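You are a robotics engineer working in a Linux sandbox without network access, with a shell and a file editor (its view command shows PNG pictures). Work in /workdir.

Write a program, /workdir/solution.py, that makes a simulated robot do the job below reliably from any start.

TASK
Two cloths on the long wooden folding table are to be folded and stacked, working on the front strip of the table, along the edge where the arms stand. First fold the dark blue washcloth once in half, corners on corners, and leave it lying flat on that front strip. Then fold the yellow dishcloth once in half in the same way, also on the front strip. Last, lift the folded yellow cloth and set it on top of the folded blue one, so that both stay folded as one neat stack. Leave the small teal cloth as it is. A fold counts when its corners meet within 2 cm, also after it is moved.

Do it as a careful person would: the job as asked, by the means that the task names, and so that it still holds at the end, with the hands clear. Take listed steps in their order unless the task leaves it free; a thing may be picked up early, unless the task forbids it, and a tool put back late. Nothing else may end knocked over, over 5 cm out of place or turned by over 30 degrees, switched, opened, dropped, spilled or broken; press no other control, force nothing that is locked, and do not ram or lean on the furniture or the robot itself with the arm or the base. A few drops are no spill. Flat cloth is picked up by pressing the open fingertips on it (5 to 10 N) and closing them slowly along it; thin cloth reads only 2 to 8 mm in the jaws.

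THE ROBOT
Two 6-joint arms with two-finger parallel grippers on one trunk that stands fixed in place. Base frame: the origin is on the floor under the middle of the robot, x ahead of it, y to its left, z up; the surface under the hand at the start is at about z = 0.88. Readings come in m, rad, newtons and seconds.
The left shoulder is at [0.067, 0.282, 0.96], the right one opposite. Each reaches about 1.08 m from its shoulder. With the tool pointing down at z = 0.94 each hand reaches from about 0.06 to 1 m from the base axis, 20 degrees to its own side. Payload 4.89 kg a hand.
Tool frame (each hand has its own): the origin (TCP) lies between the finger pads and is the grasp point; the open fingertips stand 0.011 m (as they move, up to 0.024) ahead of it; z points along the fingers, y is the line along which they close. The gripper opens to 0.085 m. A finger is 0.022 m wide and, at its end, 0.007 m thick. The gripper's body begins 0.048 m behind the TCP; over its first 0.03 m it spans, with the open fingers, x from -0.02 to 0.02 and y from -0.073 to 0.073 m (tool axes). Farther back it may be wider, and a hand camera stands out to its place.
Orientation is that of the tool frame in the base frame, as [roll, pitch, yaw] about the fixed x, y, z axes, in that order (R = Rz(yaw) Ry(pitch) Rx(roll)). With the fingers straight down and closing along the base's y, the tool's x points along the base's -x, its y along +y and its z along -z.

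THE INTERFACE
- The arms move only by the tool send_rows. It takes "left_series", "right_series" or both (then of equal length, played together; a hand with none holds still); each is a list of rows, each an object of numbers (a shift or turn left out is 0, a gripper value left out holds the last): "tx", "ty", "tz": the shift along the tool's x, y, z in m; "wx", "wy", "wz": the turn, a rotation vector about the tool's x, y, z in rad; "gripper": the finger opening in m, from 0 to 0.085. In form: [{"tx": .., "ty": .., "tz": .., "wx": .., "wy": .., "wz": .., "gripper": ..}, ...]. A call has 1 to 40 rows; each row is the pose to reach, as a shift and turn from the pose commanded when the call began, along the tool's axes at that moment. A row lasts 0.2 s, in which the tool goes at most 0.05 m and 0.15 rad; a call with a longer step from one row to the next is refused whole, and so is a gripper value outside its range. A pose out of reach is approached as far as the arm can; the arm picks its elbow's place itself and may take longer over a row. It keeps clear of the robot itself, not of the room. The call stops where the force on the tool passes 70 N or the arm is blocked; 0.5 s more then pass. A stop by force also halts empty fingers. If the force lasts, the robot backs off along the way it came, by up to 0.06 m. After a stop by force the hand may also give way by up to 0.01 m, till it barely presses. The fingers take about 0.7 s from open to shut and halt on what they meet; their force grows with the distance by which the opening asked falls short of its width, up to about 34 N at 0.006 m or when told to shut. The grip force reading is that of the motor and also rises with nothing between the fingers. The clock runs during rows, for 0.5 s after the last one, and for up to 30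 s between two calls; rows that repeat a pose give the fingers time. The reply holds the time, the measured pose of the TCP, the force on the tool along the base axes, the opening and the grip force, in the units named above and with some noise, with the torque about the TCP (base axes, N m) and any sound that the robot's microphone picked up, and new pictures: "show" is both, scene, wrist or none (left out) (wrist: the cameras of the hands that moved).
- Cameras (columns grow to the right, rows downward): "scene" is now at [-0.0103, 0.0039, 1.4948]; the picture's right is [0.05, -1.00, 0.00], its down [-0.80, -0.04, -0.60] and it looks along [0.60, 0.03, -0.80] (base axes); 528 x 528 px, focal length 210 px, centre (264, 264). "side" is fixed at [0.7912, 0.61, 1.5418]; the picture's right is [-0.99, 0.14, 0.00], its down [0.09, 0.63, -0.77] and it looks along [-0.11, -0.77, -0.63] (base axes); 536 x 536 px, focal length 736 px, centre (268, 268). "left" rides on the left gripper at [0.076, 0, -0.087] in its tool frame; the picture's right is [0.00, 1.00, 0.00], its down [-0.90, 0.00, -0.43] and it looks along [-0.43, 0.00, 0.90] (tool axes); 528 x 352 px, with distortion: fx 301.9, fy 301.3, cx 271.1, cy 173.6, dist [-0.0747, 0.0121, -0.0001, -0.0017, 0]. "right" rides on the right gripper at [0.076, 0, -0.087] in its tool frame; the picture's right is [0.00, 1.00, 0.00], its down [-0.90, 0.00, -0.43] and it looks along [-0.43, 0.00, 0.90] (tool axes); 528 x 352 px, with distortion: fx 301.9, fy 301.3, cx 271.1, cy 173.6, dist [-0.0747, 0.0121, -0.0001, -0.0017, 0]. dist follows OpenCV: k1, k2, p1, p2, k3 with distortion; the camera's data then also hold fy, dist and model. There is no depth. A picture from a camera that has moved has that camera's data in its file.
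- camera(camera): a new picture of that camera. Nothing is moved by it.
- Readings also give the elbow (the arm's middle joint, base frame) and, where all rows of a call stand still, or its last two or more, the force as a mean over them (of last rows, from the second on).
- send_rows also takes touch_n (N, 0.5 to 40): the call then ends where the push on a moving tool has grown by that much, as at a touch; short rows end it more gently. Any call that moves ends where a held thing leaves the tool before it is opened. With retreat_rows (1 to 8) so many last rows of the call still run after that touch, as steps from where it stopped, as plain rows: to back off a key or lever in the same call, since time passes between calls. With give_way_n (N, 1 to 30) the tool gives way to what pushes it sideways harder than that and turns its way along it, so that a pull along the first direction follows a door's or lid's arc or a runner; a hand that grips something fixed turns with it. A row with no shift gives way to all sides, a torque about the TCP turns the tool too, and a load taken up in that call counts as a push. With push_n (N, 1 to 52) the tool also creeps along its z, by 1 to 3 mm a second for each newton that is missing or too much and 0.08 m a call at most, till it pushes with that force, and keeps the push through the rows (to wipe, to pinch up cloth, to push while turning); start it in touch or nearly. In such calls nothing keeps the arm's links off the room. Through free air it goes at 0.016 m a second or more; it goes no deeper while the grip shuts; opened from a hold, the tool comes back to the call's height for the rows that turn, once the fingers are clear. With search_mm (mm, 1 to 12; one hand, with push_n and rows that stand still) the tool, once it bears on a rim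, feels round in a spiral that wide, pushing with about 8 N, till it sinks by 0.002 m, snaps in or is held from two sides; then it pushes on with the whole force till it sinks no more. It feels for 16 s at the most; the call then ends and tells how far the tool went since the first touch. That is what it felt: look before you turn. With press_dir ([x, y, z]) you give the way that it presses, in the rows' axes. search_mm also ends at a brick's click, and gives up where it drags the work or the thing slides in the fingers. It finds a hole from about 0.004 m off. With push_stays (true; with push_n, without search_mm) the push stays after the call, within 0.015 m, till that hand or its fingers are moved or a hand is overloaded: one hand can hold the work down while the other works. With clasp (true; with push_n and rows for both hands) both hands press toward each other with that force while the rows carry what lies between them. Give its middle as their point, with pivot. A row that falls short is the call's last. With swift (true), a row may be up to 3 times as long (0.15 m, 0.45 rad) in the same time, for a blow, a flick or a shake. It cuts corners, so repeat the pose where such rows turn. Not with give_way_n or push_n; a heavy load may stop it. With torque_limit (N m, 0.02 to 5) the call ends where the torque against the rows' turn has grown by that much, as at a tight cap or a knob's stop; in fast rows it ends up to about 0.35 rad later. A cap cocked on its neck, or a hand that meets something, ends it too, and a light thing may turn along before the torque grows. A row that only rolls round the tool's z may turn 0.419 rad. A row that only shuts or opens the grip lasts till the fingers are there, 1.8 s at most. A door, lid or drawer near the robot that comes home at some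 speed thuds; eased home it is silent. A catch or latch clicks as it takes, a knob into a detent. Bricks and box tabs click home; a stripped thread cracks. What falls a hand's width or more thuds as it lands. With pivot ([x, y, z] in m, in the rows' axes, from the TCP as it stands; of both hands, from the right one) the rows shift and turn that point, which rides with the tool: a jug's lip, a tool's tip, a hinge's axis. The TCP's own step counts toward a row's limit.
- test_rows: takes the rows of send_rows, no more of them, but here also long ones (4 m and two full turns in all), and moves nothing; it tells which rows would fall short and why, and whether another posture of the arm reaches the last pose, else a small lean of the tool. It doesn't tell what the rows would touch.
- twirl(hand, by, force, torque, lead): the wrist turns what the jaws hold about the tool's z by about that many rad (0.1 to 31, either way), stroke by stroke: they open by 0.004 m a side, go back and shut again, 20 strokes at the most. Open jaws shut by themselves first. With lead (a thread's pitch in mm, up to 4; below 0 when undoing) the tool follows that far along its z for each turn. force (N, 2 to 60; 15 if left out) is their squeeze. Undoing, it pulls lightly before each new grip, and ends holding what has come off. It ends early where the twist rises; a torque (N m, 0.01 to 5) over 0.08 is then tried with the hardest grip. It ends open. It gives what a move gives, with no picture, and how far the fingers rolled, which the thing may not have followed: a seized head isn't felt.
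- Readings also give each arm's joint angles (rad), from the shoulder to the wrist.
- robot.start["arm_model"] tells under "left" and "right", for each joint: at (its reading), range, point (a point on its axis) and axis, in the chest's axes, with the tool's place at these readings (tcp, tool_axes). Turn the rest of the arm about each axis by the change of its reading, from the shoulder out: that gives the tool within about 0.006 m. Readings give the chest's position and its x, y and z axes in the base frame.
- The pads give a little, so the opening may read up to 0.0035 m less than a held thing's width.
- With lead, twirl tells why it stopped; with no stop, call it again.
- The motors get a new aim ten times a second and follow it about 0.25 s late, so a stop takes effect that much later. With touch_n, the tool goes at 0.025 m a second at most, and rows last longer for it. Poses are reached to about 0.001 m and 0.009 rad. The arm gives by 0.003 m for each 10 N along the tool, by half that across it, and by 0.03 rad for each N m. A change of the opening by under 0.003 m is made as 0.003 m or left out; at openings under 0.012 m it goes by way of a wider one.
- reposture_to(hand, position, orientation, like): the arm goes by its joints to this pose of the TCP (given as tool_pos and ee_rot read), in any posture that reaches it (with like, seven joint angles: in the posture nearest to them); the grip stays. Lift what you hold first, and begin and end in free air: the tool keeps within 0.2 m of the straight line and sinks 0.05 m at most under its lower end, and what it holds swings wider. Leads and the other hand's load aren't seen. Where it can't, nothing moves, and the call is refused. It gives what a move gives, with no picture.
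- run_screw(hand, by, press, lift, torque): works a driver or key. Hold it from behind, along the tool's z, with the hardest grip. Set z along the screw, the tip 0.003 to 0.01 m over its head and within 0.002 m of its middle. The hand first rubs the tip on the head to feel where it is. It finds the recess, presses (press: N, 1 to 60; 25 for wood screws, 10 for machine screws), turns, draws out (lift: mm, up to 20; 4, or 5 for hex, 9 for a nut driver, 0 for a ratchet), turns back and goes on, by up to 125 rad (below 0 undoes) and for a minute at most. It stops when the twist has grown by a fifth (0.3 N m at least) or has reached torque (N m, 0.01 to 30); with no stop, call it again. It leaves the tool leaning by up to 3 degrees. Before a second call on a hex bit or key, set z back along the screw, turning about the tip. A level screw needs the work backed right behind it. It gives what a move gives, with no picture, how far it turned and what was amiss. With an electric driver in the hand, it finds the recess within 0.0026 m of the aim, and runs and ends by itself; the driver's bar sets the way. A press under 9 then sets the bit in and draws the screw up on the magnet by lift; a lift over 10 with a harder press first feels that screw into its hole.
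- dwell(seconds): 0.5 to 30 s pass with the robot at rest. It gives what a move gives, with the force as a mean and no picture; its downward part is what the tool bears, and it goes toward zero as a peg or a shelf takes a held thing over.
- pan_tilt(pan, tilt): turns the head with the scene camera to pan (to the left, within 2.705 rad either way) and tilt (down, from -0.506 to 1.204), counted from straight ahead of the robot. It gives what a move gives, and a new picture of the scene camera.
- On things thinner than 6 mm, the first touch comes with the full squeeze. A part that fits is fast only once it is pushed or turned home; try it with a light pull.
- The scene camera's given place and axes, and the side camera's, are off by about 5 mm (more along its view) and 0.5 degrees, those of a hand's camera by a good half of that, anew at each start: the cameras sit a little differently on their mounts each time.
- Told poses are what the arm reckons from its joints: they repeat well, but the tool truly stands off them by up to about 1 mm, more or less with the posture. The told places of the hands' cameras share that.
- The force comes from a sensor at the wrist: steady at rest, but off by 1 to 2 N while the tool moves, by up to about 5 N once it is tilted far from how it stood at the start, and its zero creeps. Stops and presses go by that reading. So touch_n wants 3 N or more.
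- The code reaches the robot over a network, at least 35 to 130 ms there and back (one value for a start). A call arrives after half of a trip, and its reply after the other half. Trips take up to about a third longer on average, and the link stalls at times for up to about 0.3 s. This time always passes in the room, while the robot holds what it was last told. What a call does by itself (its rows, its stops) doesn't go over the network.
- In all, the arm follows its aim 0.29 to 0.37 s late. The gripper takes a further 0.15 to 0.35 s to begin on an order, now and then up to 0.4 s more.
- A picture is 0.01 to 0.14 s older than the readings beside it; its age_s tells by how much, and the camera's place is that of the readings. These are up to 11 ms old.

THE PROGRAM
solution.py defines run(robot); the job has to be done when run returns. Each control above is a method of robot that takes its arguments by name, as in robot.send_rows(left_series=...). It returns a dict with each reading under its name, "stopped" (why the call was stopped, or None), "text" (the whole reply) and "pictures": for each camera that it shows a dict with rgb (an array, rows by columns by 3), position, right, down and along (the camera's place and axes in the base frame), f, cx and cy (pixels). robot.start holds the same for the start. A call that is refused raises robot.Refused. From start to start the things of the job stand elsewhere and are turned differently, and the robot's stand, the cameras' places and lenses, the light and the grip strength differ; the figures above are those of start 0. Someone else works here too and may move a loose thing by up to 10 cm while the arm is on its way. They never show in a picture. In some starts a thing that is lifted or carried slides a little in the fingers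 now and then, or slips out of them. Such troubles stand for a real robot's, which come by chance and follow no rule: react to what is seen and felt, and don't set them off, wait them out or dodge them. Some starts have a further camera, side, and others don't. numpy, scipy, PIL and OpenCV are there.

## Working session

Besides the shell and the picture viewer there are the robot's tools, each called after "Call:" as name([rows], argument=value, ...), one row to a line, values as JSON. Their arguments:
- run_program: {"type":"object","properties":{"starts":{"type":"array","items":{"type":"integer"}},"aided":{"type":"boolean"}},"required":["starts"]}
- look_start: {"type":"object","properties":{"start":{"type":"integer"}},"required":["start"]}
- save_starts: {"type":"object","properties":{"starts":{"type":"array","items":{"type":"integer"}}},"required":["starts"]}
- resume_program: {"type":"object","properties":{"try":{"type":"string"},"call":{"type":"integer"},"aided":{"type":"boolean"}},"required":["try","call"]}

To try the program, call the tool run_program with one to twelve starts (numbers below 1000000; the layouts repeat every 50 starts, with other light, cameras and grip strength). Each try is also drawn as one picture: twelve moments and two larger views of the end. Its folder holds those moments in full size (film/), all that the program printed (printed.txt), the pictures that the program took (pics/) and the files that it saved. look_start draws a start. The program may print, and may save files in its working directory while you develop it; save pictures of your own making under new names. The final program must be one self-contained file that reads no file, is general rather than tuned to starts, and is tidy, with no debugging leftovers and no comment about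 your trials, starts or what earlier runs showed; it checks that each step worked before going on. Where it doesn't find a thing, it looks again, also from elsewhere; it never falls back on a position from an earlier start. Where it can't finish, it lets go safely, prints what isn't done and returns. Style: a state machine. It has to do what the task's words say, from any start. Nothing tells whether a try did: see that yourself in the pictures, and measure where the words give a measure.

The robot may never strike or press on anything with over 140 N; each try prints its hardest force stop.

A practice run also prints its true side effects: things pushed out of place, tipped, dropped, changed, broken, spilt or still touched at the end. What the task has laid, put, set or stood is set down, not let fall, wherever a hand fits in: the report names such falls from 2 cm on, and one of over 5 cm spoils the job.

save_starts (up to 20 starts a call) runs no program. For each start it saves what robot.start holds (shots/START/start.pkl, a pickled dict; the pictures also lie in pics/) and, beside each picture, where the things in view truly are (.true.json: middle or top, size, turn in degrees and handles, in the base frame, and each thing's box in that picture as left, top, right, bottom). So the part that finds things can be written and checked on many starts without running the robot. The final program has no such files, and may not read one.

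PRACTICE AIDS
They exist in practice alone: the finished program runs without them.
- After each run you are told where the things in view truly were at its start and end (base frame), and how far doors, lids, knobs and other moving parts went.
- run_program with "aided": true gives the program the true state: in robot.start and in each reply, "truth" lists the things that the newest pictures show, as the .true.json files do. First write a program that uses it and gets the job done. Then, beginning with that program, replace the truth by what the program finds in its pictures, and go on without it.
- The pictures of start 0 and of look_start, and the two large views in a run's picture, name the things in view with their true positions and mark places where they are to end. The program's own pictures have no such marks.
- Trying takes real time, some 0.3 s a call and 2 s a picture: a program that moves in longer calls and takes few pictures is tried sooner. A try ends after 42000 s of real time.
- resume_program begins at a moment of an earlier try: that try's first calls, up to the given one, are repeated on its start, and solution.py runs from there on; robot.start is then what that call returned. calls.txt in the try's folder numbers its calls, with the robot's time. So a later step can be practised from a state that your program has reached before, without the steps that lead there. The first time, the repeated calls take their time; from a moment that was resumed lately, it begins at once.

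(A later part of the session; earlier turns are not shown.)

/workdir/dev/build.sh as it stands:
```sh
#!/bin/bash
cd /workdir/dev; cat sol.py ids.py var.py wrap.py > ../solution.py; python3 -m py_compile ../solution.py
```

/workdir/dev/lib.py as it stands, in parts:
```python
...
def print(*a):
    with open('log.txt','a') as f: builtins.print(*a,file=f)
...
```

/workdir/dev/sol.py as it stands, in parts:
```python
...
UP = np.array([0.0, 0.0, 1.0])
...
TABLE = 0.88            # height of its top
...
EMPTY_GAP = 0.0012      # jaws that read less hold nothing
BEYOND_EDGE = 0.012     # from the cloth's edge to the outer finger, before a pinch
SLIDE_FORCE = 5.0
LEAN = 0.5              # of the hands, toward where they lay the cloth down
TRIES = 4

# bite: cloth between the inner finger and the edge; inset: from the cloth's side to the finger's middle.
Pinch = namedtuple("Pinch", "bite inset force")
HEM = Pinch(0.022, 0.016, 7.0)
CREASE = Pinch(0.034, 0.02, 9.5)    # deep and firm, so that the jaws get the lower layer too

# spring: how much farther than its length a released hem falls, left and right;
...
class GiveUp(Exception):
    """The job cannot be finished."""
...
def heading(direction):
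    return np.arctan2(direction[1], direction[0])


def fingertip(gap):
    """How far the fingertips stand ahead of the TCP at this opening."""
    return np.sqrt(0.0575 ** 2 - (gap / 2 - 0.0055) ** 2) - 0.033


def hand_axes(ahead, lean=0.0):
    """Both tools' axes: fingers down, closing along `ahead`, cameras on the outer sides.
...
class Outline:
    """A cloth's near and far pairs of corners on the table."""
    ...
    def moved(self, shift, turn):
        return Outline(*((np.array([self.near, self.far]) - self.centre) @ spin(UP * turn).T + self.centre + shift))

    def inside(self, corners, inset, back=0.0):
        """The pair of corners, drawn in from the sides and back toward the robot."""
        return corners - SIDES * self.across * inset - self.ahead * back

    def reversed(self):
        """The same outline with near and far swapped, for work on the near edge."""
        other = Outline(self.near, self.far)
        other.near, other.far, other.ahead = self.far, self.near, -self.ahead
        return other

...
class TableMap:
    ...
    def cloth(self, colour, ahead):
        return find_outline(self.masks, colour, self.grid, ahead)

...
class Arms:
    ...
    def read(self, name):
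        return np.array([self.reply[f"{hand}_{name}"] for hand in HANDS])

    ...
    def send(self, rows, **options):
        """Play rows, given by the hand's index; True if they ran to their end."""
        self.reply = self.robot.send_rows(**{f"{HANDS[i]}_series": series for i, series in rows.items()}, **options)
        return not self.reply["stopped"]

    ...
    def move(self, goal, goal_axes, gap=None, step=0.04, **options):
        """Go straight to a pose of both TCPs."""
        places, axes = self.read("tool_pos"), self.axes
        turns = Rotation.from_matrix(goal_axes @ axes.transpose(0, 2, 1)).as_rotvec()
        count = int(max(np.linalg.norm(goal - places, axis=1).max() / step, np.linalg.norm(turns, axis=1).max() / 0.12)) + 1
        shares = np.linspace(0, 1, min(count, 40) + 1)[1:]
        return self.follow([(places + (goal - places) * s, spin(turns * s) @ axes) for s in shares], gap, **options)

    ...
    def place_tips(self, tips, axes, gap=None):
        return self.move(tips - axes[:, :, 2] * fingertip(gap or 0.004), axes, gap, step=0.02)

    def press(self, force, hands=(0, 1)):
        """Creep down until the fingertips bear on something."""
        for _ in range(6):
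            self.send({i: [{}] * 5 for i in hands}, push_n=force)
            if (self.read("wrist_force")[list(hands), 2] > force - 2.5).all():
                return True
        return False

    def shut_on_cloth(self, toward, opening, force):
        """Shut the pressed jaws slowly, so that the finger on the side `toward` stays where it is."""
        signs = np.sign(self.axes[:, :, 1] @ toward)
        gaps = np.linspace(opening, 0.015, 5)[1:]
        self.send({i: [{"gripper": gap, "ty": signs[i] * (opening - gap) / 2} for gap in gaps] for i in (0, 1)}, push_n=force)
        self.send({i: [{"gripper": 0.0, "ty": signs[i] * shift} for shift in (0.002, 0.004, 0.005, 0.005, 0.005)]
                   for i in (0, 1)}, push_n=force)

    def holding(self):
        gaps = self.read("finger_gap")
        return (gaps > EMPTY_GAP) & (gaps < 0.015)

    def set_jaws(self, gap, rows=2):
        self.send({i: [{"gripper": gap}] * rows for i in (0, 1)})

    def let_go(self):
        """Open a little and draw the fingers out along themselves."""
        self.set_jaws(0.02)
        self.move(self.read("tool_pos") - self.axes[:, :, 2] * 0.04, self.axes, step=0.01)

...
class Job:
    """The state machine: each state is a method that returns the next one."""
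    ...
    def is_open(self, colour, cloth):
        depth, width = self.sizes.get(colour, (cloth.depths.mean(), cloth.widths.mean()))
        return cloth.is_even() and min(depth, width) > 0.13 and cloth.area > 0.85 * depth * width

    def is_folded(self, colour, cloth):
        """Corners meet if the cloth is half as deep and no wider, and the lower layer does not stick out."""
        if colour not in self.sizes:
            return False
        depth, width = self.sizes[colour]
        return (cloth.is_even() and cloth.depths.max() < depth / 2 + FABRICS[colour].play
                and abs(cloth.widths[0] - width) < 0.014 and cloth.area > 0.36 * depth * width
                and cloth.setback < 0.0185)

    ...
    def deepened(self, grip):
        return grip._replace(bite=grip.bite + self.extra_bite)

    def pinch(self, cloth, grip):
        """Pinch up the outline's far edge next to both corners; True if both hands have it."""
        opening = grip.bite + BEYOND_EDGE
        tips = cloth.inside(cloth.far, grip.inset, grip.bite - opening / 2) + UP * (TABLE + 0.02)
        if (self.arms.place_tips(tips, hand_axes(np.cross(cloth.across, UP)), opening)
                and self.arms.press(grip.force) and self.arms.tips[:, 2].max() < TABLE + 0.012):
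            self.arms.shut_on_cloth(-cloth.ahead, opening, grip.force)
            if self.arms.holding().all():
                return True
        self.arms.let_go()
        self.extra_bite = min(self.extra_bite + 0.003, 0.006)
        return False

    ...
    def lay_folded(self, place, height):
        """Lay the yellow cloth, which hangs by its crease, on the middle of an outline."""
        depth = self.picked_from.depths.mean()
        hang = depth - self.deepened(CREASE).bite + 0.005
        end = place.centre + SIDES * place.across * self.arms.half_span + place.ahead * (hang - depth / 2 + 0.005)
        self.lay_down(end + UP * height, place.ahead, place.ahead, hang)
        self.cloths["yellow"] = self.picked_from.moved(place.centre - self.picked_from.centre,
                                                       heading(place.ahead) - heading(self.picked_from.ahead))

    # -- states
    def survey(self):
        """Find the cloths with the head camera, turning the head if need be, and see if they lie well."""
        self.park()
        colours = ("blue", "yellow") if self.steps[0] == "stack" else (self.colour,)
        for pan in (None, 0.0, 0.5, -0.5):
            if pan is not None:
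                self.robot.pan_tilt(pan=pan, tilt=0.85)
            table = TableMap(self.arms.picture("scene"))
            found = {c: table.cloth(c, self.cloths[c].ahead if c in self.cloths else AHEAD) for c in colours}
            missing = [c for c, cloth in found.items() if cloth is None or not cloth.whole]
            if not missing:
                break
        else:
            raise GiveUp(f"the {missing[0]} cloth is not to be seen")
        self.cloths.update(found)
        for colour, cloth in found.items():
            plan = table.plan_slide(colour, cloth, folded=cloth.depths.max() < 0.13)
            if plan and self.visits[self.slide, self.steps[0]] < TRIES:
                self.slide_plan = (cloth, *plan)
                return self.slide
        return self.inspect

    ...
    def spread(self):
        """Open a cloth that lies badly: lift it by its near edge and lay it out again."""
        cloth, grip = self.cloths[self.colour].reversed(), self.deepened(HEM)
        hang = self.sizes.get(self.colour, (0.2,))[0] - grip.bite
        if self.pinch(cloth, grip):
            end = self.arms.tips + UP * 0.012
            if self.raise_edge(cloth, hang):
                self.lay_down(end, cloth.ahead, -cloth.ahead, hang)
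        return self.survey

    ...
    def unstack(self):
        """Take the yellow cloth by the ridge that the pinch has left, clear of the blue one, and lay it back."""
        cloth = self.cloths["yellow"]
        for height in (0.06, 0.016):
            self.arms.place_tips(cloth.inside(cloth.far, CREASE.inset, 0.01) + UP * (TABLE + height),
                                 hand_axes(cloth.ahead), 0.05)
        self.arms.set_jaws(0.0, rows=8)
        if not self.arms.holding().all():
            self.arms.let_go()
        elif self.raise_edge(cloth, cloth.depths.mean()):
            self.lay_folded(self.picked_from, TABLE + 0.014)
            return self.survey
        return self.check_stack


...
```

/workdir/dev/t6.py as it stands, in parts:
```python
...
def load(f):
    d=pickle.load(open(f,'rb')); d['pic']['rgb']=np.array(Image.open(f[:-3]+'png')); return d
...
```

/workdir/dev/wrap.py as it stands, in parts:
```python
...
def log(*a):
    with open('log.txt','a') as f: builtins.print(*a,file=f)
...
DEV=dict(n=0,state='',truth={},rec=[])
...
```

View /workdir/runs/016_start4/film.png

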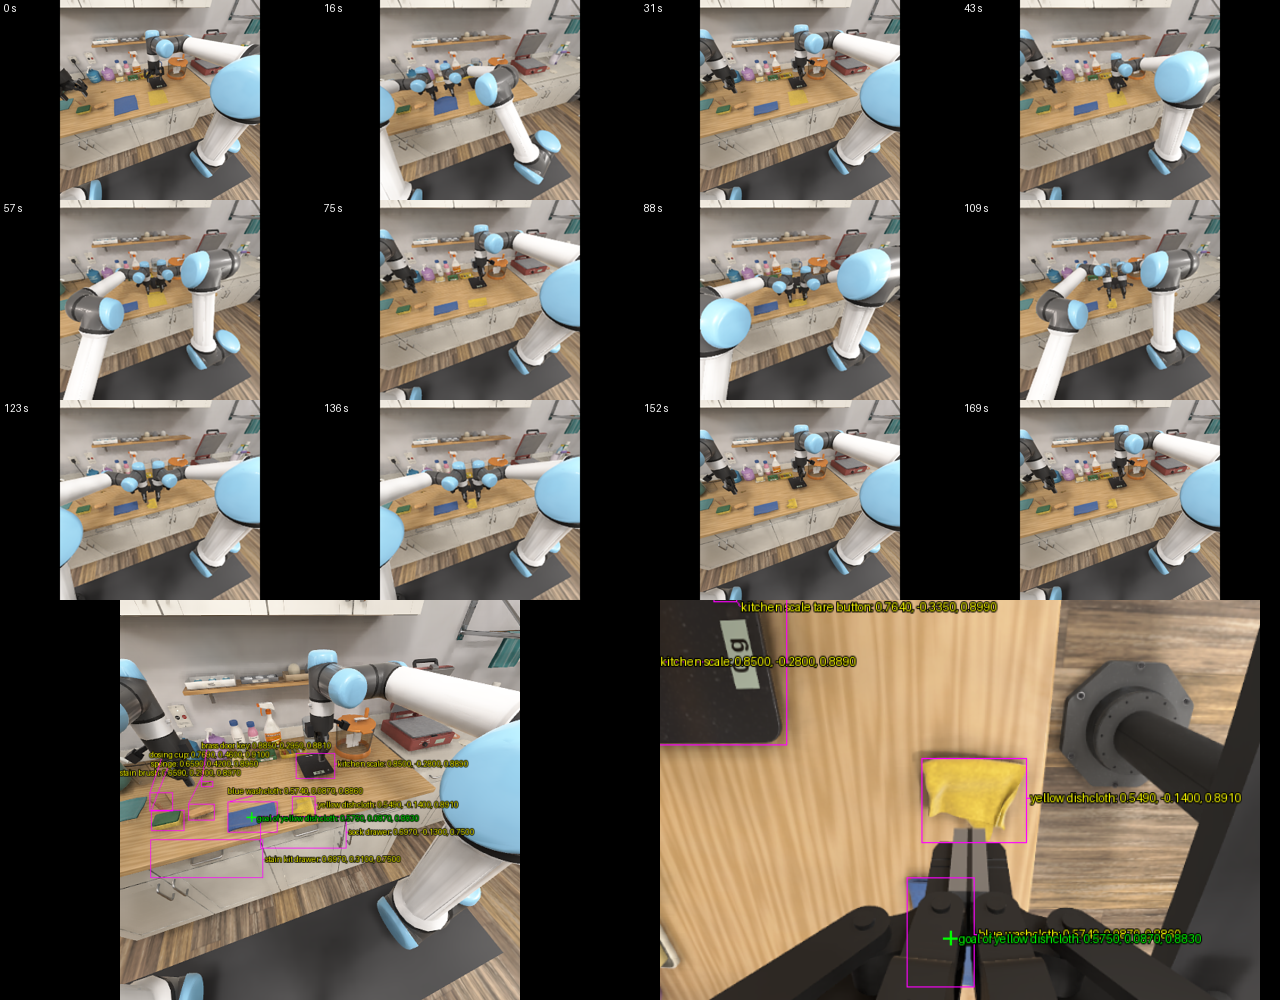

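```bash
cd /workdir/runs; sed -n '/STATE grasp_crease/,$p' 016_start4/log.txt | cut -c1-330 | head -40; cat ../dev/mont.py
```

```text
STATE grasp_crease ['stack']
   [81.3] move [597, -130, 965] Fz=0.3 g=46.4 gf=0.1 | [579, -264, 965] Fz=0.3 g=46.4 gf=0.1 
NOTE {'what': 'approach', 'state': 'grasp_crease', 'colour': 'yellow', 'depths': [94, 95], 'widths': [168, 174], 'near': [[516, -102], [495, -269]], 'far': [[610, -111], [588, -284]], 'setback': 0, 'fill': 0.0, 'area': 0.0, 'size': [195, 169], 'off': [-1.2, -0.4], 'true': [[520, -104, 881], [505, -271, 881], [495, -267, 887], [5
   [82.9] move [596, -129, 921] Fz=1.1 g=46.4 gf=0.1 | [580, -262, 922] Fz=0.1 g=46.4 gf=0.1 
   [84.6] push [596, -130, 905] Fz=0.1 g=46.4 gf=0.0 | [580, -262, 904] Fz=0.6 g=46.4 gf=0.1 
   [86.2] push [596, -130, 904] Fz=10.2 g=46.7 gf=1.4 | [581, -262, 904] Fz=9.4 g=46.7 gf=1.7 
   [87.7] push [580, -128, 906] Fz=8.4 g=15.2 gf=0.6 | [566, -260, 905] Fz=10.4 g=15.6 gf=0.7 
   [89.4] push [576, -128, 907] Fz=9.7 g=3.2 gf=36.4 | [562, -260, 906] Fz=9.7 g=6.0 gf=5.2 
   [92.9] move [534, -122, 1022] Fz=-0.1 g=2.7 gf=36.3 | [519, -254, 1022] Fz=0.0 g=6.0 gf=4.6 
STATE stack ['stack']
INDUCED slip
   [96.1] move [534, -122, 1022] Fz=-0.1 g=2.7 gf=37.1 | [519, -254, 1022] Fz=-0.1 g=0.0 gf=29.2 
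   [99.6] move [584, 145, 1050] Fz=-0.6 g=2.7 gf=36.4 | [585, 13, 1050] Fz=-0.2 g=0.0 gf=28.9 
NOTE {'what': 'look_at', 'state': 'stack', 'colour': 'blue', 'depths': [97, 97], 'widths': [194, 200], 'near': [[526, 184], [527, -9]], 'far': [[623, 186], [624, -14]], 'setback': 0, 'fill': 0.722, 'area': 0.402, 'size': [196, 196], 'off': [-1.2, -0.4], 'true': [[524, 186, 883], [530, -12, 883], [530, -8, 895], [528, 187, 891]],
   [104.5] move [477, -115, 1024] Fz=-0.2 g=2.7 gf=36.6 | [462, -247, 1025] Fz=0.1 g=0.0 gf=29.3 
   [108.9] move [594, -130, 915] Fz=0.1 g=2.7 gf=37.1 | [579, -261, 915] Fz=0.2 g=0.0 gf=29.3 
   [110.4] move [594, -130, 915] Fz=0.1 g=20.0 gf=0.1 | [579, -261, 915] Fz=0.0 g=20.0 gf=0.0 
   [112.2] move [614, -132, 950] Fz=0.0 g=20.0 gf=0.1 | [598, -264, 950] Fz=0.1 g=20.0 gf=0.0 
STATE survey ['stack']
   [113.0] move [613, -131, 962] Fz=-0.3 g=20.0 gf=0.0 | [598, -264, 970] Fz=0.3 g=20.0 gf=0.1 
   [115.8] move [550, 220, 1139] Fz=-0.9 g=20.0 gf=0.0 | [551, -219, 1140] Fz=-0.6 g=20.0 gf=0.1 
STATE inspect ['stack']
   [119.0] move [571, -80, 1050] Fz=0.6 g=0.0 gf=29.2 | [553, -214, 1050] Fz=0.4 g=0.0 gf=29.7 
NOTE {'what': 'look_at', 'state': 'inspect', 'colour': 'yellow', 'depths': [89, 103], 'widths': [90, 56], 'near': [[514, -81], [491, -167]], 'far': [[598, -118], [595, -174]], 'setback': 0, 'fill': 0.689, 'area': 0.211, 'size': [195, 169], 'off': [-1.2, -0.4], 'true': [[518, -104, 890], [529, -77, 893], [510, -89, 887], [524, -1
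STATE spread ['fold yellow']
   [121.2] move [538, -84, 969] Fz=-0.7 g=34.0 gf=0.1 | [520, -181, 969] Fz=-1.0 g=34.0 gf=0.1 STOP stopped in row 7 (left hand): the arm was blocked (hand on the other arm); the commanded pose is now the measured one
   [122.8] move [538, -84, 969] Fz=-0.2 g=20.0 gf=0.2 | [520, -181, 970] Fz=-0.4 g=20.0 gf=0.0 
   [124.5] move [538, -82, 1010] Fz=-0.5 g=20.0 gf=0.2 | [520, -183, 1009] Fz=-0.7 g=20.0 gf=0.0 
STATE survey ['fold yellow']
   [127.8] move [550, 220, 1138] Fz=-0.2 g=20.0 gf=0.1 | [550, -220, 1140] Fz=-0.4 g=20.0 gf=0.0 
STATE inspect ['fold yellow']
   [131.7] move [573, -79, 1050] Fz=0.4 g=0.0 gf=29.3 | [554, -214, 1050] Fz=0.7 g=0.0 gf=29.6 
NOTE {'what': 'look_at', 'state': 'inspect', 'colour': 'yellow', 'depths': [88, 101], 'widths': [89, 56], 'near': [[514, -82], [491, -167]], 'far': [[597, -117], [593, -173]], 'setback': 0, 'fill': 0.686, 'area': 0.212, 'size': [195, 169], 'off': [-1.2, -0.4], 'true': [[518, -104, 890], [529, -77, 893], [510, -89, 887], [524, -1
STATE spread ['fold yellow']
   [133.9] move [541, -85, 971] Fz=-0.5 g=36.9 gf=0.1 | [521, -183, 971] Fz=-0.6 g=36.9 gf=0.0 STOP stopped in row 7 (left hand): the arm was blocked (hand on the other arm); the commanded pose is now the measured one
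   [136.2] move [540, -85, 972] Fz=0.4 g=20.0 gf=0.0 | [521, -183, 971] Fz=-0.7 g=20.0 gf=0.0 
   [137.9] move [540, -85, 1011] Fz=-0.3 g=20.0 gf=0.1 | [521, -184, 1011] Fz=-0.3 g=20.0 gf=0.0 
STATE survey ['fold yellow']
   [140.3] move [549, 221, 1140] Fz=0.2 g=20.0 gf=0.0 | [550, -221, 1140] Fz=0.4 g=20.0 gf=0.1 
STATE inspect ['fold yellow']
import sys,glob
from PIL import Image, ImageDraw
cols=int(sys.argv[1]); sc=float(sys.argv[2]); fs=sys.argv[3:]
ims=[Image.open(f).convert('RGB') for f in fs]
w=int(max(m.width for m in ims)*sc); h=int(max(m.height for m in ims)*sc)
W=Image.new('RGB',(w*cols,h*((len(ims)+cols-1)//cols)))
for i,(f,m) in enumerate(zip(fs,ims)):
    m=m.resize((int(m.width*sc),int(m.height*sc)),Image.LANCZOS); ImageDraw.Draw(m).text((3,3),'/'.join(f.split('/')[-2:]),fill=(255,0,0)); W.paste(m,(i%cols*w,i//cols*h))
W.save('/tmp/m.png')
```

```bash
cd /workdir/runs; python3 - <<'E'
import pickle,glob
p=sorted(glob.glob('016_start3/v*.pkl'))[-1]
d=pickle.load(open(p,'rb'))
for k,v in d['truth'].items(): print(k,v)
E
sed -n '/STATE stack/,$p' 016_start5/log.txt | cut -c1-420 | head -40
```

```text
blue {'name': 'blue washcloth', 'centre': [0.522, 0.037, 0.886], 'corners': [[0.569, 0.138, 0.891], [0.473, 0.136, 0.895], [0.476, -0.06, 0.894], [0.575, -0.064, 0.892]], 'top_z': 0.895, 'own_corners': [[0.474, 0.135, 0.883], [0.482, -0.062, 0.883], [0.476, -0.06, 0.894], [0.473, 0.136, 0.895]], 'lies_open': 0.55}
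yellow {'name': 'yellow dishcloth', 'centre': [0.525, 0.036, 0.897], 'corners': [[0.554, 0.121, 0.905], [0.477, 0.117, 0.895], [0.491, -0.051, 0.893], [0.567, -0.047, 0.911]], 'top_z': 0.913, 'own_corners': [[0.477, 0.117, 0.895], [0.491, -0.051, 0.893], [0.493, -0.044, 0.903], [0.488, 0.121, 0.903]], 'lies_open': 0.43}
STATE stack ['stack']
   [99.1] move [539, 97, 1050] Fz=0.1 g=3.6 gf=4.3 | [540, -28, 1050] Fz=-1.0 g=5.3 gf=8.0 
NOTE {'what': 'look_at', 'state': 'stack', 'colour': 'blue', 'depths': [98, 99], 'widths': [187, 194], 'near': [[472, 130], [475, -57]], 'far': [[570, 134], [574, -60]], 'setback': 0, 'fill': 0.926, 'area': 0.532, 'size': [195, 188], 'off': [-2.5, 1.2], 'true': [[474, 136, 883], [482, -62, 883], [477, -60, 895], [473, 136, 895]], 'gap': [[-1, 0, 12], [-5, 2, 12]], 'top': 0.896, 'centre': [523, 37, 887]}
INDUCED off
   [101.6] move [438, 57, 1029] Fz=0.4 g=3.6 gf=4.2 | [441, -68, 1030] Fz=-0.8 g=4.8 gf=9.2 
   [106.2] move [556, 59, 923] Fz=1.5 g=3.6 gf=4.3 | [558, -65, 922] Fz=-0.1 g=4.8 gf=8.7 
   [107.8] move [556, 60, 923] Fz=1.0 g=19.7 gf=0.1 | [558, -65, 922] Fz=-0.4 g=19.9 gf=0.0 
   [109.5] move [576, 60, 958] Fz=1.0 g=19.7 gf=0.0 | [577, -65, 958] Fz=-0.3 g=19.9 gf=0.0 
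STATE check_stack ['stack']
   [111.4] move [521, 64, 1050] Fz=0.7 g=0.0 gf=30.7 | [523, -72, 1049] Fz=-0.2 g=0.0 gf=30.3 
NOTE {'what': 'look_at', 'state': 'check_stack', 'colour': 'yellow', 'depths': [77, 80], 'widths': [162, 162], 'near': [[481, 75], [486, -87]], 'far': [[558, 76], [566, -86]], 'setback': 0, 'fill': 0.896, 'area': 0.437, 'size': [195, 162], 'off': [-2.5, 1.2], 'true': [[477, 78, 893], [494, -87, 882], [490, -85, 900], [483, 80, 903]], 'gap': [[6, 2, 10], [-4, 2, 18]], 'top': 0.913, 'centre': [523, -3, 895]}
STATE unstack ['stack']
   [113.6] move [549, 56, 961] Fz=0.3 g=50.4 gf=0.0 | [556, -66, 962] Fz=-0.8 g=49.7 gf=0.0 
   [115.0] move [549, 56, 917] Fz=1.1 g=50.4 gf=0.0 | [555, -66, 917] Fz=-0.5 g=49.7 gf=0.0 
   [118.4] move [549, 56, 918] Fz=2.0 g=2.4 gf=38.1 | [555, -66, 917] Fz=-0.5 g=4.3 gf=38.2 
   [122.0] move [494, 54, 1056] Fz=0.2 g=2.4 gf=37.4 | [501, -68, 1056] Fz=-0.9 g=4.3 gf=37.8 
   [125.4] move [424, -183, 1022] Fz=0.3 g=2.4 gf=38.6 | [408, -303, 1022] Fz=-1.3 g=4.3 gf=37.4 
   [130.0] move [541, -195, 916] Fz=0.5 g=2.4 gf=37.9 | [526, -318, 915] Fz=-0.3 g=4.3 gf=37.4 
   [131.6] move [541, -195, 916] Fz=0.5 g=20.4 gf=0.1 | [527, -317, 916] Fz=-0.7 g=20.4 gf=0.0 
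   [133.4] move [559, -197, 951] Fz=0.7 g=20.4 gf=0.0 | [545, -320, 951] Fz=-0.9 g=20.4 gf=0.0 
STATE survey ['stack']
   [134.3] move [559, -197, 952] Fz=0.8 g=20.4 gf=0.0 | [545, -320, 990] Fz=-0.3 g=20.4 gf=0.0 
   [137.7] move [550, 220, 1140] Fz=-0.1 g=20.4 gf=0.0 | [551, -220, 1140] Fz=-1.1 g=20.4 gf=0.0 
STATE slide ['stack']
   [141.2] move [550, 220, 1140] Fz=-0.2 g=20.4 gf=0.0 | [456, -239, 984] Fz=-0.9 g=20.4 gf=0.2 
   [142.9] move [550, 220, 1140] Fz=0.0 g=20.4 gf=0.0 | [456, -239, 922] Fz=-0.3 g=20.4 gf=0.1 
   [144.7] push [550, 220, 1140] Fz=-0.1 g=20.4 gf=0.1 | [456, -239, 913] Fz=1.1 g=20.4 gf=0.1 
   [146.5] push [550, 220, 1140] Fz=-0.2 g=20.4 gf=0.0 | [456, -239, 912] Fz=3.8 g=19.9 gf=0.0 
   [151.2] push [550, 220, 1140] Fz=0.2 g=20.4 gf=0.0 | [476, -49, 912] Fz=3.8 g=20.4 gf=0.0 
STATE survey ['stack']
   [152.4] move [550, 220, 1140] Fz=-0.1 g=20.4 gf=0.1 | [476, -49, 987] Fz=-1.0 g=20.4 gf=0.0 
   [154.6] move [550, 220, 1140] Fz=0.1 g=20.4 gf=0.1 | [551, -220, 1140] Fz=-0.8 g=20.4 gf=0.1 
STATE slide ['stack']
   [158.6] move [550, 220, 1140] Fz=0.0 g=20.4 gf=0.1 | [471, -52, 984] Fz=-0.4 g=20.4 gf=0.0 
   [160.2] move [550, 220, 1140] Fz=-0.1 g=20.4 gf=0.2 | [472, -53, 922] Fz=-0.3 g=20.4 gf=0.0 
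   [162.0] push [550, 220, 1140] Fz=0.2 g=20.4 gf=0.1 | [472, -53, 913] Fz=1.4 g=20.4 gf=0.1 
   [163.8] push [550, 220, 1140] Fz=0.0 g=20.4 gf=0.0 | [472, -53, 912] Fz=4.0 g=20.4 gf=0.1 
   [168.8] push [550, 220, 1140] Fz=0.1 g=20.4 gf=0.0 | [483, 147, 911] Fz=5.1 g=20.4 gf=0.1 
STATE survey ['stack']
   [170.0] move [550, 220, 1141] Fz=-0.4 g=20.4 gf=0.1 | [483, 148, 988] Fz=-1.5 g=20.4 gf=0.1 
```

```bash
cd /workdir/runs; python3 ../dev/mont.py 4 0.6 016_start3/v*check_stack.png 015_start101/v*check_stack.png 015_start104/v*check_stack.png 016_start2/v*check_stack.png 016_start5/v2[3-6]*.png; ls 016_start5/*.png | tail -22
```

```text
016_start5/v09_scene_survey.png
016_start5/v10_left_inspect.png
016_start5/v11_right_inspect.png
016_start5/v12_left_fold.png
016_start5/v13_right_fold.png
016_start5/v14_left_inspect.png
016_start5/v15_right_inspect.png
016_start5/v16_scene_survey.png
016_start5/v17_left_inspect.png
016_start5/v18_right_inspect.png
016_start5/v19_left_grasp_crease.png
016_start5/v20_right_grasp_crease.png
016_start5/v21_left_stack.png
016_start5/v22_right_stack.png
016_start5/v23_left_check_stack.png
016_start5/v24_right_check_stack.png
016_start5/v25_scene_survey.png
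016_start5/v26_scene_survey.png
016_start5/v27_scene_survey.png
016_start5/v28_scene_survey.png
016_start5/v29_left_inspect.png
016_start5/v30_right_inspect.png
```

View /tmp/m.png

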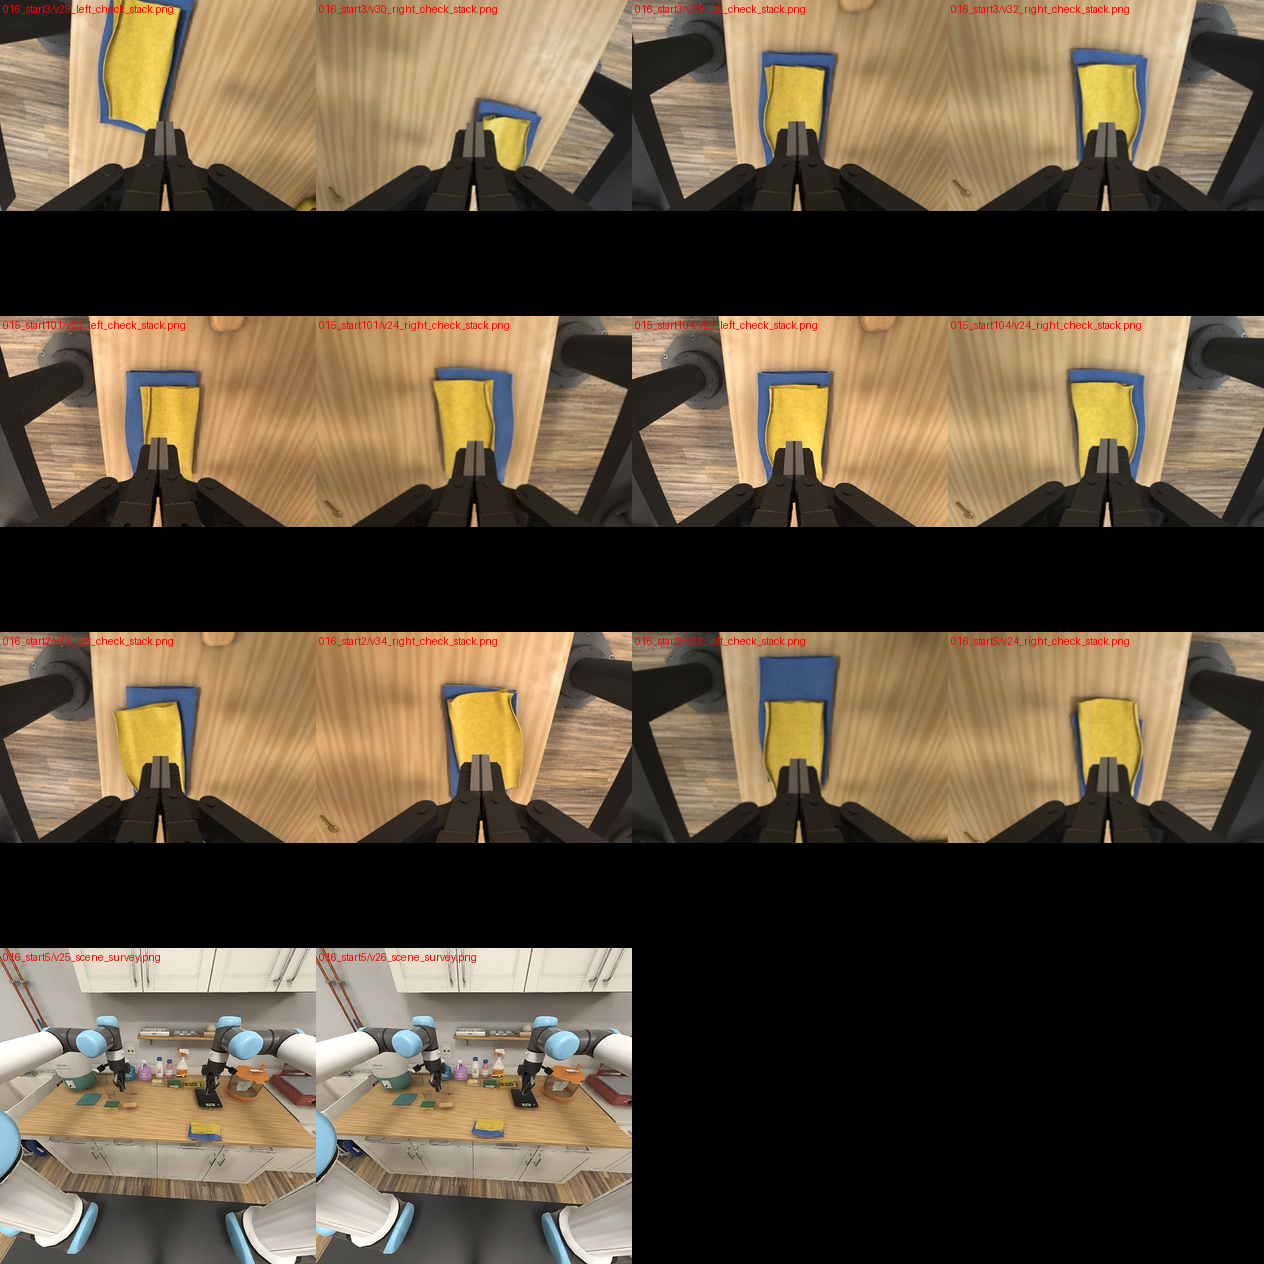

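```bash
cd /workdir/runs; cat > ../dev/margins.py <<'E'
import sys,glob,pickle,numpy as np
G={}
for pat in sys.argv[1:]:
  for d in sorted(glob.glob(f'/workdir/runs/{pat}*')):
    try: R=pickle.load(open(d+'/rec.pkl','rb'))
    except Exception: continue
    for r in R:
        if r.get('what')!='look_at' or 'depths' not in r or not isinstance(r.get('size'),list): continue
        if max(r['depths'])>150: continue
        if 'gap' in r and np.linalg.norm(r['gap'],axis=1).max()>20: continue
        key=(r['colour'],r['state'])
        G.setdefault(key,[]).append((d.split('/')[-1],r['fill'],np.ptp(r['depths']),np.ptp(r['widths']),max(r['depths'])-r['size'][0]/2,r['widths'][0]-r['size'][1],r['area'],r.get('setback',0)))
for k,v in G.items():
    A=np.array([x[1:] for x in v],float); print(k,len(v))
    for j,n in enumerate(['fill','ptpD','ptpW','D-half','W-size','area','setback']):
        o=np.argsort(A[:,j]); f=lambda i:f"{A[i,j]:.3g}({v[i][0][1:].replace('_start','/')})"
        print(f"   {n:8} med {np.median(A[:,j]):.3g}  low",*[f(i) for i in o[:3]],' high',*[f(i) for i in o[-3:]])
E
python3 ../dev/margins.py 013 014 015
```

```text
('blue', 'inspect') 28
   fill     med 0.927  low 0.906(14/67) 0.908(13/67) 0.913(13/66)  high 0.943(14/56) 0.943(15/108) 0.944(15/105)
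   ptpD     med 2  low 0(14/16) 0(13/68) 0(15/102)  high 5(13/19) 6(14/67) 7(13/67)
   ptpW     med 7  low 4(14/19) 5(13/15) 5(14/56)  high 8(14/16) 8(15/104) 8(15/107)
   D-half   med 1.75  low -0.5(14/56) 0(15/108) 0.5(13/68)  high 3.5(13/19) 3.5(14/66) 4.5(13/67)
   W-size   med -1  low -3(14/16) -2(13/100) -2(13/67)  high 0(14/68) 0(15/105) 2(14/19)
   area     med 0.53  low 0.52(13/16) 0.521(13/100) 0.522(14/56)  high 0.536(13/17) 0.537(14/66) 0.539(15/104)
   setback  med 0  low 0(13/100) 0(13/15) 0(13/16)  high 0(15/106) 0(15/107) 0(15/108)
('yellow', 'inspect') 56
   fill     med 0.909  low 0.869(13/66) 0.873(13/66) 0.894(14/68)  high 0.926(15/108) 0.932(14/15) 0.948(14/15)
   ptpD     med 2  low 0(13/100) 0(13/100) 0(13/15)  high 7(13/69) 8(13/67) 9(13/67)
   ptpW     med 5  low 3(13/17) 4(13/17) 4(13/68)  high 6(14/68) 7(13/69) 7(14/68)
   D-half   med -3  low -6(13/17) -6(13/17) -6(15/105)  high 1(13/67) 1.5(13/69) 1.5(13/69)
   W-size   med 0  low -2(14/68) -1(13/66) -1(13/19)  high 2(13/17) 2(15/105) 2(15/105)
   area     med 0.522  low 0.499(14/15) 0.501(14/15) 0.509(13/17)  high 0.537(13/66) 0.538(13/15) 0.54(13/15)
   setback  med 0  low 0(13/100) 0(13/100) 0(13/15)  high 0(15/107) 0(15/108) 0(15/108)
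('blue', 'stack') 28
   fill     med 0.925  low 0.906(14/66) 0.907(13/66) 0.907(14/67)  high 0.94(15/108) 0.943(14/18) 0.951(14/56)
   ptpD     med 2  low 0(13/18) 0(13/68) 0(14/18)  high 5(15/101) 6(14/67) 7(13/67)
   ptpW     med 7  low 4(14/19) 4(15/108) 5(13/68)  high 8(15/103) 9(13/66) 9(14/66)
   D-half   med 1.75  low -1(15/108) -0.5(14/56) 0.5(13/68)  high 3(14/69) 3.5(14/66) 4.5(13/67)
   W-size   med -1  low -3(13/66) -2(13/100) -2(14/15)  high 1(13/68) 1(14/67) 2(15/108)
   area     med 0.53  low 0.519(13/16) 0.52(14/56) 0.521(13/100)  high 0.535(15/101) 0.539(14/66) 0.541(15/104)
   setback  med 0  low 0(13/100) 0(13/15) 0(13/16)  high 0(15/106) 0(15/107) 0(15/108)
('yellow', 'check_stack') 22
   fill     med 0.9  low 0.859(14/66) 0.863(13/66) 0.863(14/69)  high 0.926(15/107) 0.946(15/101) 0.96(13/17)
   ptpD     med 3  low 1(13/17) 1(14/66) 1(14/68)  high 8(13/16) 8(14/67) 15(14/69)
   ptpW     med 2  low 0(13/15) 0(14/69) 0(15/107)  high 4(13/17) 4(15/104) 5(14/15)
   D-half   med -14.8  low -22(14/68) -21(14/15) -21(14/66)  high -8(13/66) -3.5(13/16) -1(13/17)
   W-size   med 0  low -2(13/100) -2(13/66) -2(15/101)  high 1(14/15) 1(14/18) 2(15/105)
   area     med 0.443  low 0.399(14/15) 0.411(15/101) 0.424(14/68)  high 0.477(13/66) 0.489(13/16) 0.501(13/17)
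   setback  med 0  low 0(13/100) 0(13/15) 0(13/16)  high 0(15/106) 0(15/107) 0(15/108)
```

```bash
cd /workdir/runs; grep -n "" 016_start5/calls.txt | sed -n '75,100p' | cut -c1-120; grep -n "" 016_start6/calls.txt | sed -n '1,30p' | cut -c1-100; grep STATE 016_start7/log.txt | tr '\n' ' '
```

```text
75:75 113.6 s send_rows
76:76 115.0 s send_rows
77:77 118.4 s send_rows
78:78 122.0 s send_rows
79:79 125.4 s send_rows
80:80 130.0 s send_rows
81:81 131.6 s send_rows
82:82 133.4 s send_rows
83:83 134.3 s send_rows
84:84 137.7 s send_rows
85:85 137.9 s camera
86:86 141.2 s send_rows
87:87 142.9 s send_rows
88:88 144.7 s send_rows
89:89 146.5 s send_rows
90:90 151.2 s send_rows
91:91 152.4 s send_rows
92:92 154.6 s send_rows
93:93 154.7 s camera
94:94 158.6 s send_rows
95:95 160.2 s send_rows
96:96 162.0 s send_rows
97:97 163.8 s send_rows
98:98 168.8 s send_rows
99:99 170.0 s send_rows
100:100 172.9 s send_rows
1:1 3.6 s send_rows
2:2 3.7 s camera
3:3 6.7 s send_rows
4:4 6.9 s camera
5:5 7.1 s camera
6:6 8.8 s send_rows
7:7 8.9 s camera
8:8 9.1 s camera
9:9 10.7 s send_rows
10:10 12.5 s send_rows
11:11 14.3 s send_rows
12:12 16.6 s send_rows
13:13 18.4 s send_rows
14:14 23.9 s send_rows
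15:15 25.7 s send_rows
16:16 28.1 s send_rows
17:17 29.3 s send_rows
18:18 30.9 s send_rows
19:19 32.5 s send_rows
20:20 32.6 s camera
21:21 32.8 s camera
22:22 35.4 s send_rows
23:23 37.2 s send_rows
24:24 39.0 s send_rows
25:25 40.6 s send_rows
26:26 42.4 s send_rows
27:27 46.0 s send_rows
28:28 47.9 s send_rows
29:29 52.5 s send_rows
30:30 54.1 s send_rows
STATE survey ['fold blue'] STATE inspect ['fold blue'] STATE fold ['fold blue'] STATE inspect ['fold blue'] STATE survey ['fold yellow'] STATE slide ['fold yellow'] STATE survey ['fold yellow'] STATE inspect ['fold yellow'] STATE fold ['fold yellow'] STATE inspect ['fold yellow'] STATE spread ['fold yellow'] STATE survey ['fold yellow'] STATE inspect ['fold yellow'] STATE survey ['stack'] STATE inspect ['stack'] STATE grasp_crease ['stack'] STATE stack ['stack'] STATE check_stack ['stack'] 
```

```bash
cd /workdir/runs; python3 - <<'E'
import glob,re
for d in sorted(glob.glob('01[3456]_*')):
    L=open(d+'/log.txt').read()
    out=[]
    for seg in L.split('STATE ')[1:]:
        if seg.startswith(('grasp_crease','stack','fold')):
            g=re.findall(r'g=(-?[\d.]+) gf=\S+ \|.*g=(-?[\d.]+)',seg)
            g=[x for x in g if max(map(float,x))<12]
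            if g: out.append(seg[:2]+' '+'/'.join(g[0])+'>'+'/'.join(g[-1]))
    print(d[1:].replace('_start','/'),' '.join(out))
E
```

```text
13/100 fo 4.4/3.6>3.2/3.2 fo 3.2/2.0>2.0/2.0 gr 10.8/10.8>3.2/3.6 st 3.2/3.6>2.8/3.2
13/15 fo 4.7/4.7>4.4/4.4 fo 2.9/2.9>2.1/2.9 gr 10.9/10.9>2.3/3.6 st 2.3/3.6>2.3/3.6
13/16 fo 5.6/4.8>2.8/4.4 fo 2.0/3.2>2.0/2.8 gr 3.2/2.8>3.2/2.4 st 3.2/2.4>3.2/2.4
13/17 fo 3.6/4.8>3.3/4.5 fo 3.3/2.1>2.1/2.1 gr 3.3/3.6>2.4/2.1 st 2.4/2.1>2.4/2.1
13/18 fo 4.0/3.5>3.5/3.5 fo 2.0/2.4>2.0/2.4 gr 11.2/11.7>3.5/3.5 st 3.5/3.5>3.5/3.5
13/19 fo 3.1/4.8>3.1/4.8 fo 1.7/2.0>1.7/2.0 gr 7.1/4.4>7.1/2.0 st 7.1/2.0>7.1/2.0
13/66 fo 2.9/3.6>2.9/3.1 fo 1.9/2.4>1.9/1.9 gr 2.9/5.3>2.4/3.1 st 2.4/3.1>2.9/2.9
13/67 fo 5.6/5.2>3.6/4.9 fo 2.9/2.3>2.3/2.3 gr 2.0/2.3>2.0/2.3 st 2.0/2.3>2.0/2.3
13/68 fo 3.9/5.3>3.6/4.8 fo 3.6/5.9>2.0/2.5 gr 3.9/4.5>3.9/3.1 st 3.9/3.1>3.9/3.1
13/69 fo 3.6/3.3>3.6/3.3 fo 2.1/1.5>2.1/1.5 gr 2.1/6.0>2.1/5.7 st 2.1/6.0>2.1/6.0
14/15 fo 3.9/4.7>3.1/4.4 fo 2.3/5.2>2.3/2.1 gr 6.0/3.1>6.0/3.1 st 6.0/3.1>3.1/3.1
14/16 fo 4.0/6.4>3.2/6.4 fo 2.0/2.0>2.0/2.0 gr 6.4/7.2>6.4/6.4 st 6.4/6.4>6.4/6.4
14/17 fo 4.8/4.8>2.4/4.8 fo 2.1/4.8>2.1/2.4 gr 3.6/3.9>3.6/2.4 st 3.6/2.1>3.6/2.1
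14/18 fo 4.0/3.5>3.5/3.5 fo 2.0/2.4>2.0/2.4 gr 5.3/4.0>3.3/3.5 st 3.3/3.5>3.3/3.5
14/19 fo 2.7/5.1>2.7/4.8 fo 2.0/2.0>2.0/2.0 gr 2.4/6.1>2.4/2.7 st 2.4/2.7>2.4/2.7
14/56 fo 4.3/4.1>2.4/4.1 fo 2.4/1.9>2.4/1.7 gr 6.7/3.1>6.5/2.9 st 6.5/2.9>6.5/2.9
14/66 fo 4.1/5.5>3.6/5.3 fo 2.4/1.9>2.4/1.9 gr 4.8/4.1>4.8/4.1 st 4.8/3.6>4.3/3.6
14/67 fo 2.9/3.6>2.9/3.2 fo 2.0/2.0>2.0/2.0 gr 5.9/5.9>5.9/5.9 st 5.9/5.9>6.5/5.6
14/68 fo 4.8/5.3>4.8/4.8 fo 3.1/2.5>2.5/2.5 gr 3.9/4.5>3.6/4.5 st 3.6/4.5>3.6/4.5
14/69 fo 3.6/3.3>3.6/3.3 fo 2.1/1.5>2.1/1.5 gr 2.4/6.0>2.4/2.7 st 2.4/2.7>2.4/2.7
15/101 fo 3.1/4.7>3.1/4.7 fo 1.9/3.1>1.9/2.5 gr 5.9/5.9>5.9/3.1 st 5.9/3.1>5.9/3.1
15/102 fo 4.0/3.6>3.6/3.6 fo 2.0/2.0>2.0/2.0 gr 3.6/6.0>3.6/4.8 st 3.2/4.8>3.2/3.2
15/103 fo 4.3/3.7>3.7/3.7 fo 1.9/1.9>1.9/1.9 gr 3.1/5.9>3.1/5.9 st 3.1/5.9>2.8/5.9
15/104 fo 4.1/3.6>3.6/3.6 fo 1.9/3.6>1.9/1.9 gr 3.1/3.6>3.1/3.6 st 3.1/3.6>2.9/3.1
15/105 fo 4.0/4.8>3.6/4.8 fo 2.0/2.0>2.0/2.0 gr 8.0/5.2>8.0/3.2 st 8.4/3.2>8.0/3.2
15/106 fo 4.0/3.6>4.0/3.6 fo 2.0/2.9>2.0/2.0 gr 3.2/6.5>3.2/5.9 st 3.2/5.9>3.2/6.5
15/107 fo 4.0/5.3>2.3/5.0 fo 2.0/2.0>2.0/2.0 gr 3.6/4.3>3.6/4.3 st 3.6/4.3>3.6/3.6
15/108 fo 3.9/4.8>3.6/4.8 fo 2.8/2.8>2.8/2.5 gr 3.9/3.1>3.6/3.1 st 3.6/3.1>3.1/2.8
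16/0 fo 4.8/4.8>0.0/4.8 fo 4.8/4.4>4.4/4.0 fo 2.9/3.3>2.9/2.0 gr 4.4/3.3>4.0/3.3 st 4.0/3.3>4.0/3.3
16/1 fo 4.7/4.7>4.0/4.5 fo 3.5/2.0>0.0/2.0 fo 2.7/5.5>2.7/2.0 gr 3.5/6.0>3.2/3.2 st 3.2/3.2>3.2/2.7
16/2 fo 0.0/3.6>0.0/3.6 fo 4.5/4.8>3.9/4.5 fo 0.0/2.4>0.0/2.4 fo 7.5/6.9>7.2/6.9 gr 1.5/6.3>1.5/2.7 st 1.5/2.7>1.5/2.7
16/3 fo 4.0/4.0>4.0/3.5 fo 2.0/4.0>2.0/2.0 gr 5.5/5.3>3.5/4.0 st 3.5/4.0>3.2/4.0
16/4 fo 4.0/3.2>2.4/3.2 fo 2.0/2.0>2.0/2.0 gr 3.2/6.0>2.7/6.0 st 2.7/0.0>2.7/0.0
16/5 fo 3.6/3.6>3.6/3.6 fo 1.9/2.9>1.9/2.4 gr 4.3/5.3>3.6/4.8 st 3.6/5.3>3.6/4.8
16/6 fo 4.9/3.6>2.9/3.6
16/7 fo 2.7/5.3>2.4/4.8 fo 2.0/1.5>2.0/1.5 gr 4.1/3.2>4.1/3.2 st 4.1/3.2>4.1/2.7
16/8 fo 5.6/4.4>5.6/4.0 fo 3.6/6.4>3.6/4.0 fo 2.4/2.7>2.0/2.7 gr 5.6/6.4>3.6/6.4 st 3.6/6.4>3.6/6.0
```

```bash
cd /workdir/dev && cp sol.py sol_016.py && python3 - <<'E'
s=open('sol.py').read()
def rep(a,b):
    global s
    assert s.count(a)==1,(s.count(a),a); s=s.replace(a,b)
rep('''BEYOND_EDGE = 0.012 ''','''NARROWEST = 0.145       # cloth that has room for both hands side by side
BEYOND_EDGE = 0.012 ''')
rep('''# bite: cloth between the inner finger and the edge; inset: from the cloth's side to the finger's middle.
Pinch = namedtuple("Pinch", "bite inset force")
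HEM = Pinch(0.022, 0.016, 7.0)
CREASE = Pinch(0.034, 0.02, 9.5)    # deep and firm, so that the jaws get the lower layer too
''','''# bite: cloth between the inner finger and the edge; inset: from the cloth's side to the finger's middle;
# gap: the least that the jaws read when they have it all.
Pinch = namedtuple("Pinch", "bite inset force gap")
HEM = Pinch(0.022, 0.016, 7.0, EMPTY_GAP)
CREASE = Pinch(0.034, 0.02, 9.5, 0.0018)    # deep and firm, so that the jaws get the lower layer too
''')
rep('''    def holding(self):
        gaps = self.read("finger_gap")
        return (gaps > EMPTY_GAP) & (gaps < 0.015)
''','''    def holding(self, least=EMPTY_GAP):
        gaps = self.read("finger_gap")
        return (gaps > least) & (gaps < 0.015)
''')
rep('''            if self.arms.holding().all():
                return True
        self.arms.let_go()
''','''            if self.arms.holding(grip.gap).all():
                return True
        self.arms.let_go()
''')
rep('''min(depth, width) > 0.13 and''','''min(depth, width) > NARROWEST and''')
rep('''cloth.area > 0.36 * depth * width''','''cloth.area > 0.35 * depth * width''')
rep('''        hang = depth - self.deepened(CREASE).bite + 0.005
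        end = place.centre''','''        hang, turn = depth - self.deepened(CREASE).bite + 0.005, heading(place.ahead) - heading(self.picked_from.ahead)
        left, right = self.arms.holding()
        if left != right:   # from one hand it hangs along its diagonal, and comes to lie that way
            width = self.picked_from.widths.mean() - CREASE.inset
            hang, turn = np.hypot(hang, width), turn + np.arctan2(-width if left else width, hang)
        end = place.centre''')
rep('''        self.cloths["yellow"] = self.picked_from.moved(place.centre - self.picked_from.centre,
                                                       heading(place.ahead) - heading(self.picked_from.ahead))
''','''        self.cloths["yellow"] = self.picked_from.moved(place.centre - self.picked_from.centre, turn)
''')
rep('''        self.cloths.update(found)
''','''        self.cloths.update(found)
        if len(found) == 2 and np.linalg.norm(found["blue"].centre - found["yellow"].centre) < 0.1:
            return self.check_stack
''')
rep('''        cloth, grip = self.cloths[self.colour].reversed(), self.deepened(HEM)
''','''        cloth, grip = self.cloths[self.colour].reversed(), self.deepened(HEM)
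        if cloth.widths[0] < NARROWEST:
            raise GiveUp(f"the {self.colour} cloth lies crumpled")
''')
rep('''for height in (0.06, 0.016):''','''for height in (0.06, RIDGE):''')
rep('''TRIES = 4
''','''RIDGE = 0.024           # a height at which the jaws get the stack's upper cloth alone
TRIES = 4
''')
open('sol.py','w').write(s)
E
cat > var.py <<'E'
# induced troubles for testing the recovery paths
def once(key):
    if key in DEV: return False
    DEV[key]=1; log('INDUCED',key); return True
def induce(case,how):
    look0=Job.look_at; lay0=Job.lay_folded; appr0=Job.approach; pinch0=Job.pinch
    def look(self,colour,*a,**k):
        if case.startswith('slip_carry') and DEV['state']=='stack' and once('slip'): self.arms.send({int(case[-1]):[{'gripper':0.03}]*3+[{'gripper':0.0}]*4})
        return look0(self,colour,*a,**k)
    Job.look_at=look
    def lay(self,place,height):
        if case=='offcentre' and once('off'): place=place.moved(np.array([0,-0.03,0]),0)
        return lay0(self,place,height)
    Job.lay_folded=lay
    def appr(self,colour,grip):
        r=appr0(self,colour,grip)
        if how and r is not None and DEV['state']=='fold' and once('short'+colour): r=Outline(r.near+np.array([[0.03],[0.02]])*r.ahead,r.far)
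        return r
    Job.approach=appr
    def pinch(self,cloth,grip):
        if DEV['state']!='spread' or not once('spread'+self.colour): return pinch0(self,cloth,grip)
        A=self.arms; ahead=np.cross(cloth.across,UP); blue=self.colour=='blue'
        if how=='light':
            opening=0.057; tips=cloth.inside(cloth.far,grip.inset,0.045-opening/2)+UP*(TABLE+0.02)
            A.place_tips(tips,hand_axes(ahead,0.1),opening); A.press(3.5); A.shut_on_cloth(-cloth.ahead,opening,3.0)
        else:
            h={'plough':(0.0085,0.004),'plough2':(0.0065,0.0025)}[how][0 if blue else 1]
            for back,z in((0.008,0.03),(0.008,h),(0.028,h)):
                A.move(cloth.inside(cloth.far,grip.inset,back)+UP*(TABLE+z+fingertip(0.025)),hand_axes(ahead),0.04,step=0.01 if z==h else 0.02)
            A.set_jaws(0.0,rows=6)
        if A.holding().all(): return True
        A.let_go(); return False
    Job.pinch=pinch
V=[('',"light"),('',"plough"),('',"plough2"),('offcentre',''),('slip_carry0',''),('offcentre',''),('',"light"),('',"plough"),('',"plough2"),('slip_carry1','')]
def pick(k,robot):
    case,how=V[k%len(V)]; induce(case,how); return dict(CASE=case,HOW=how,RIDGE=0.022 if k==3 else 0.026)
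E
./build.sh
```

```text
(no output)
```

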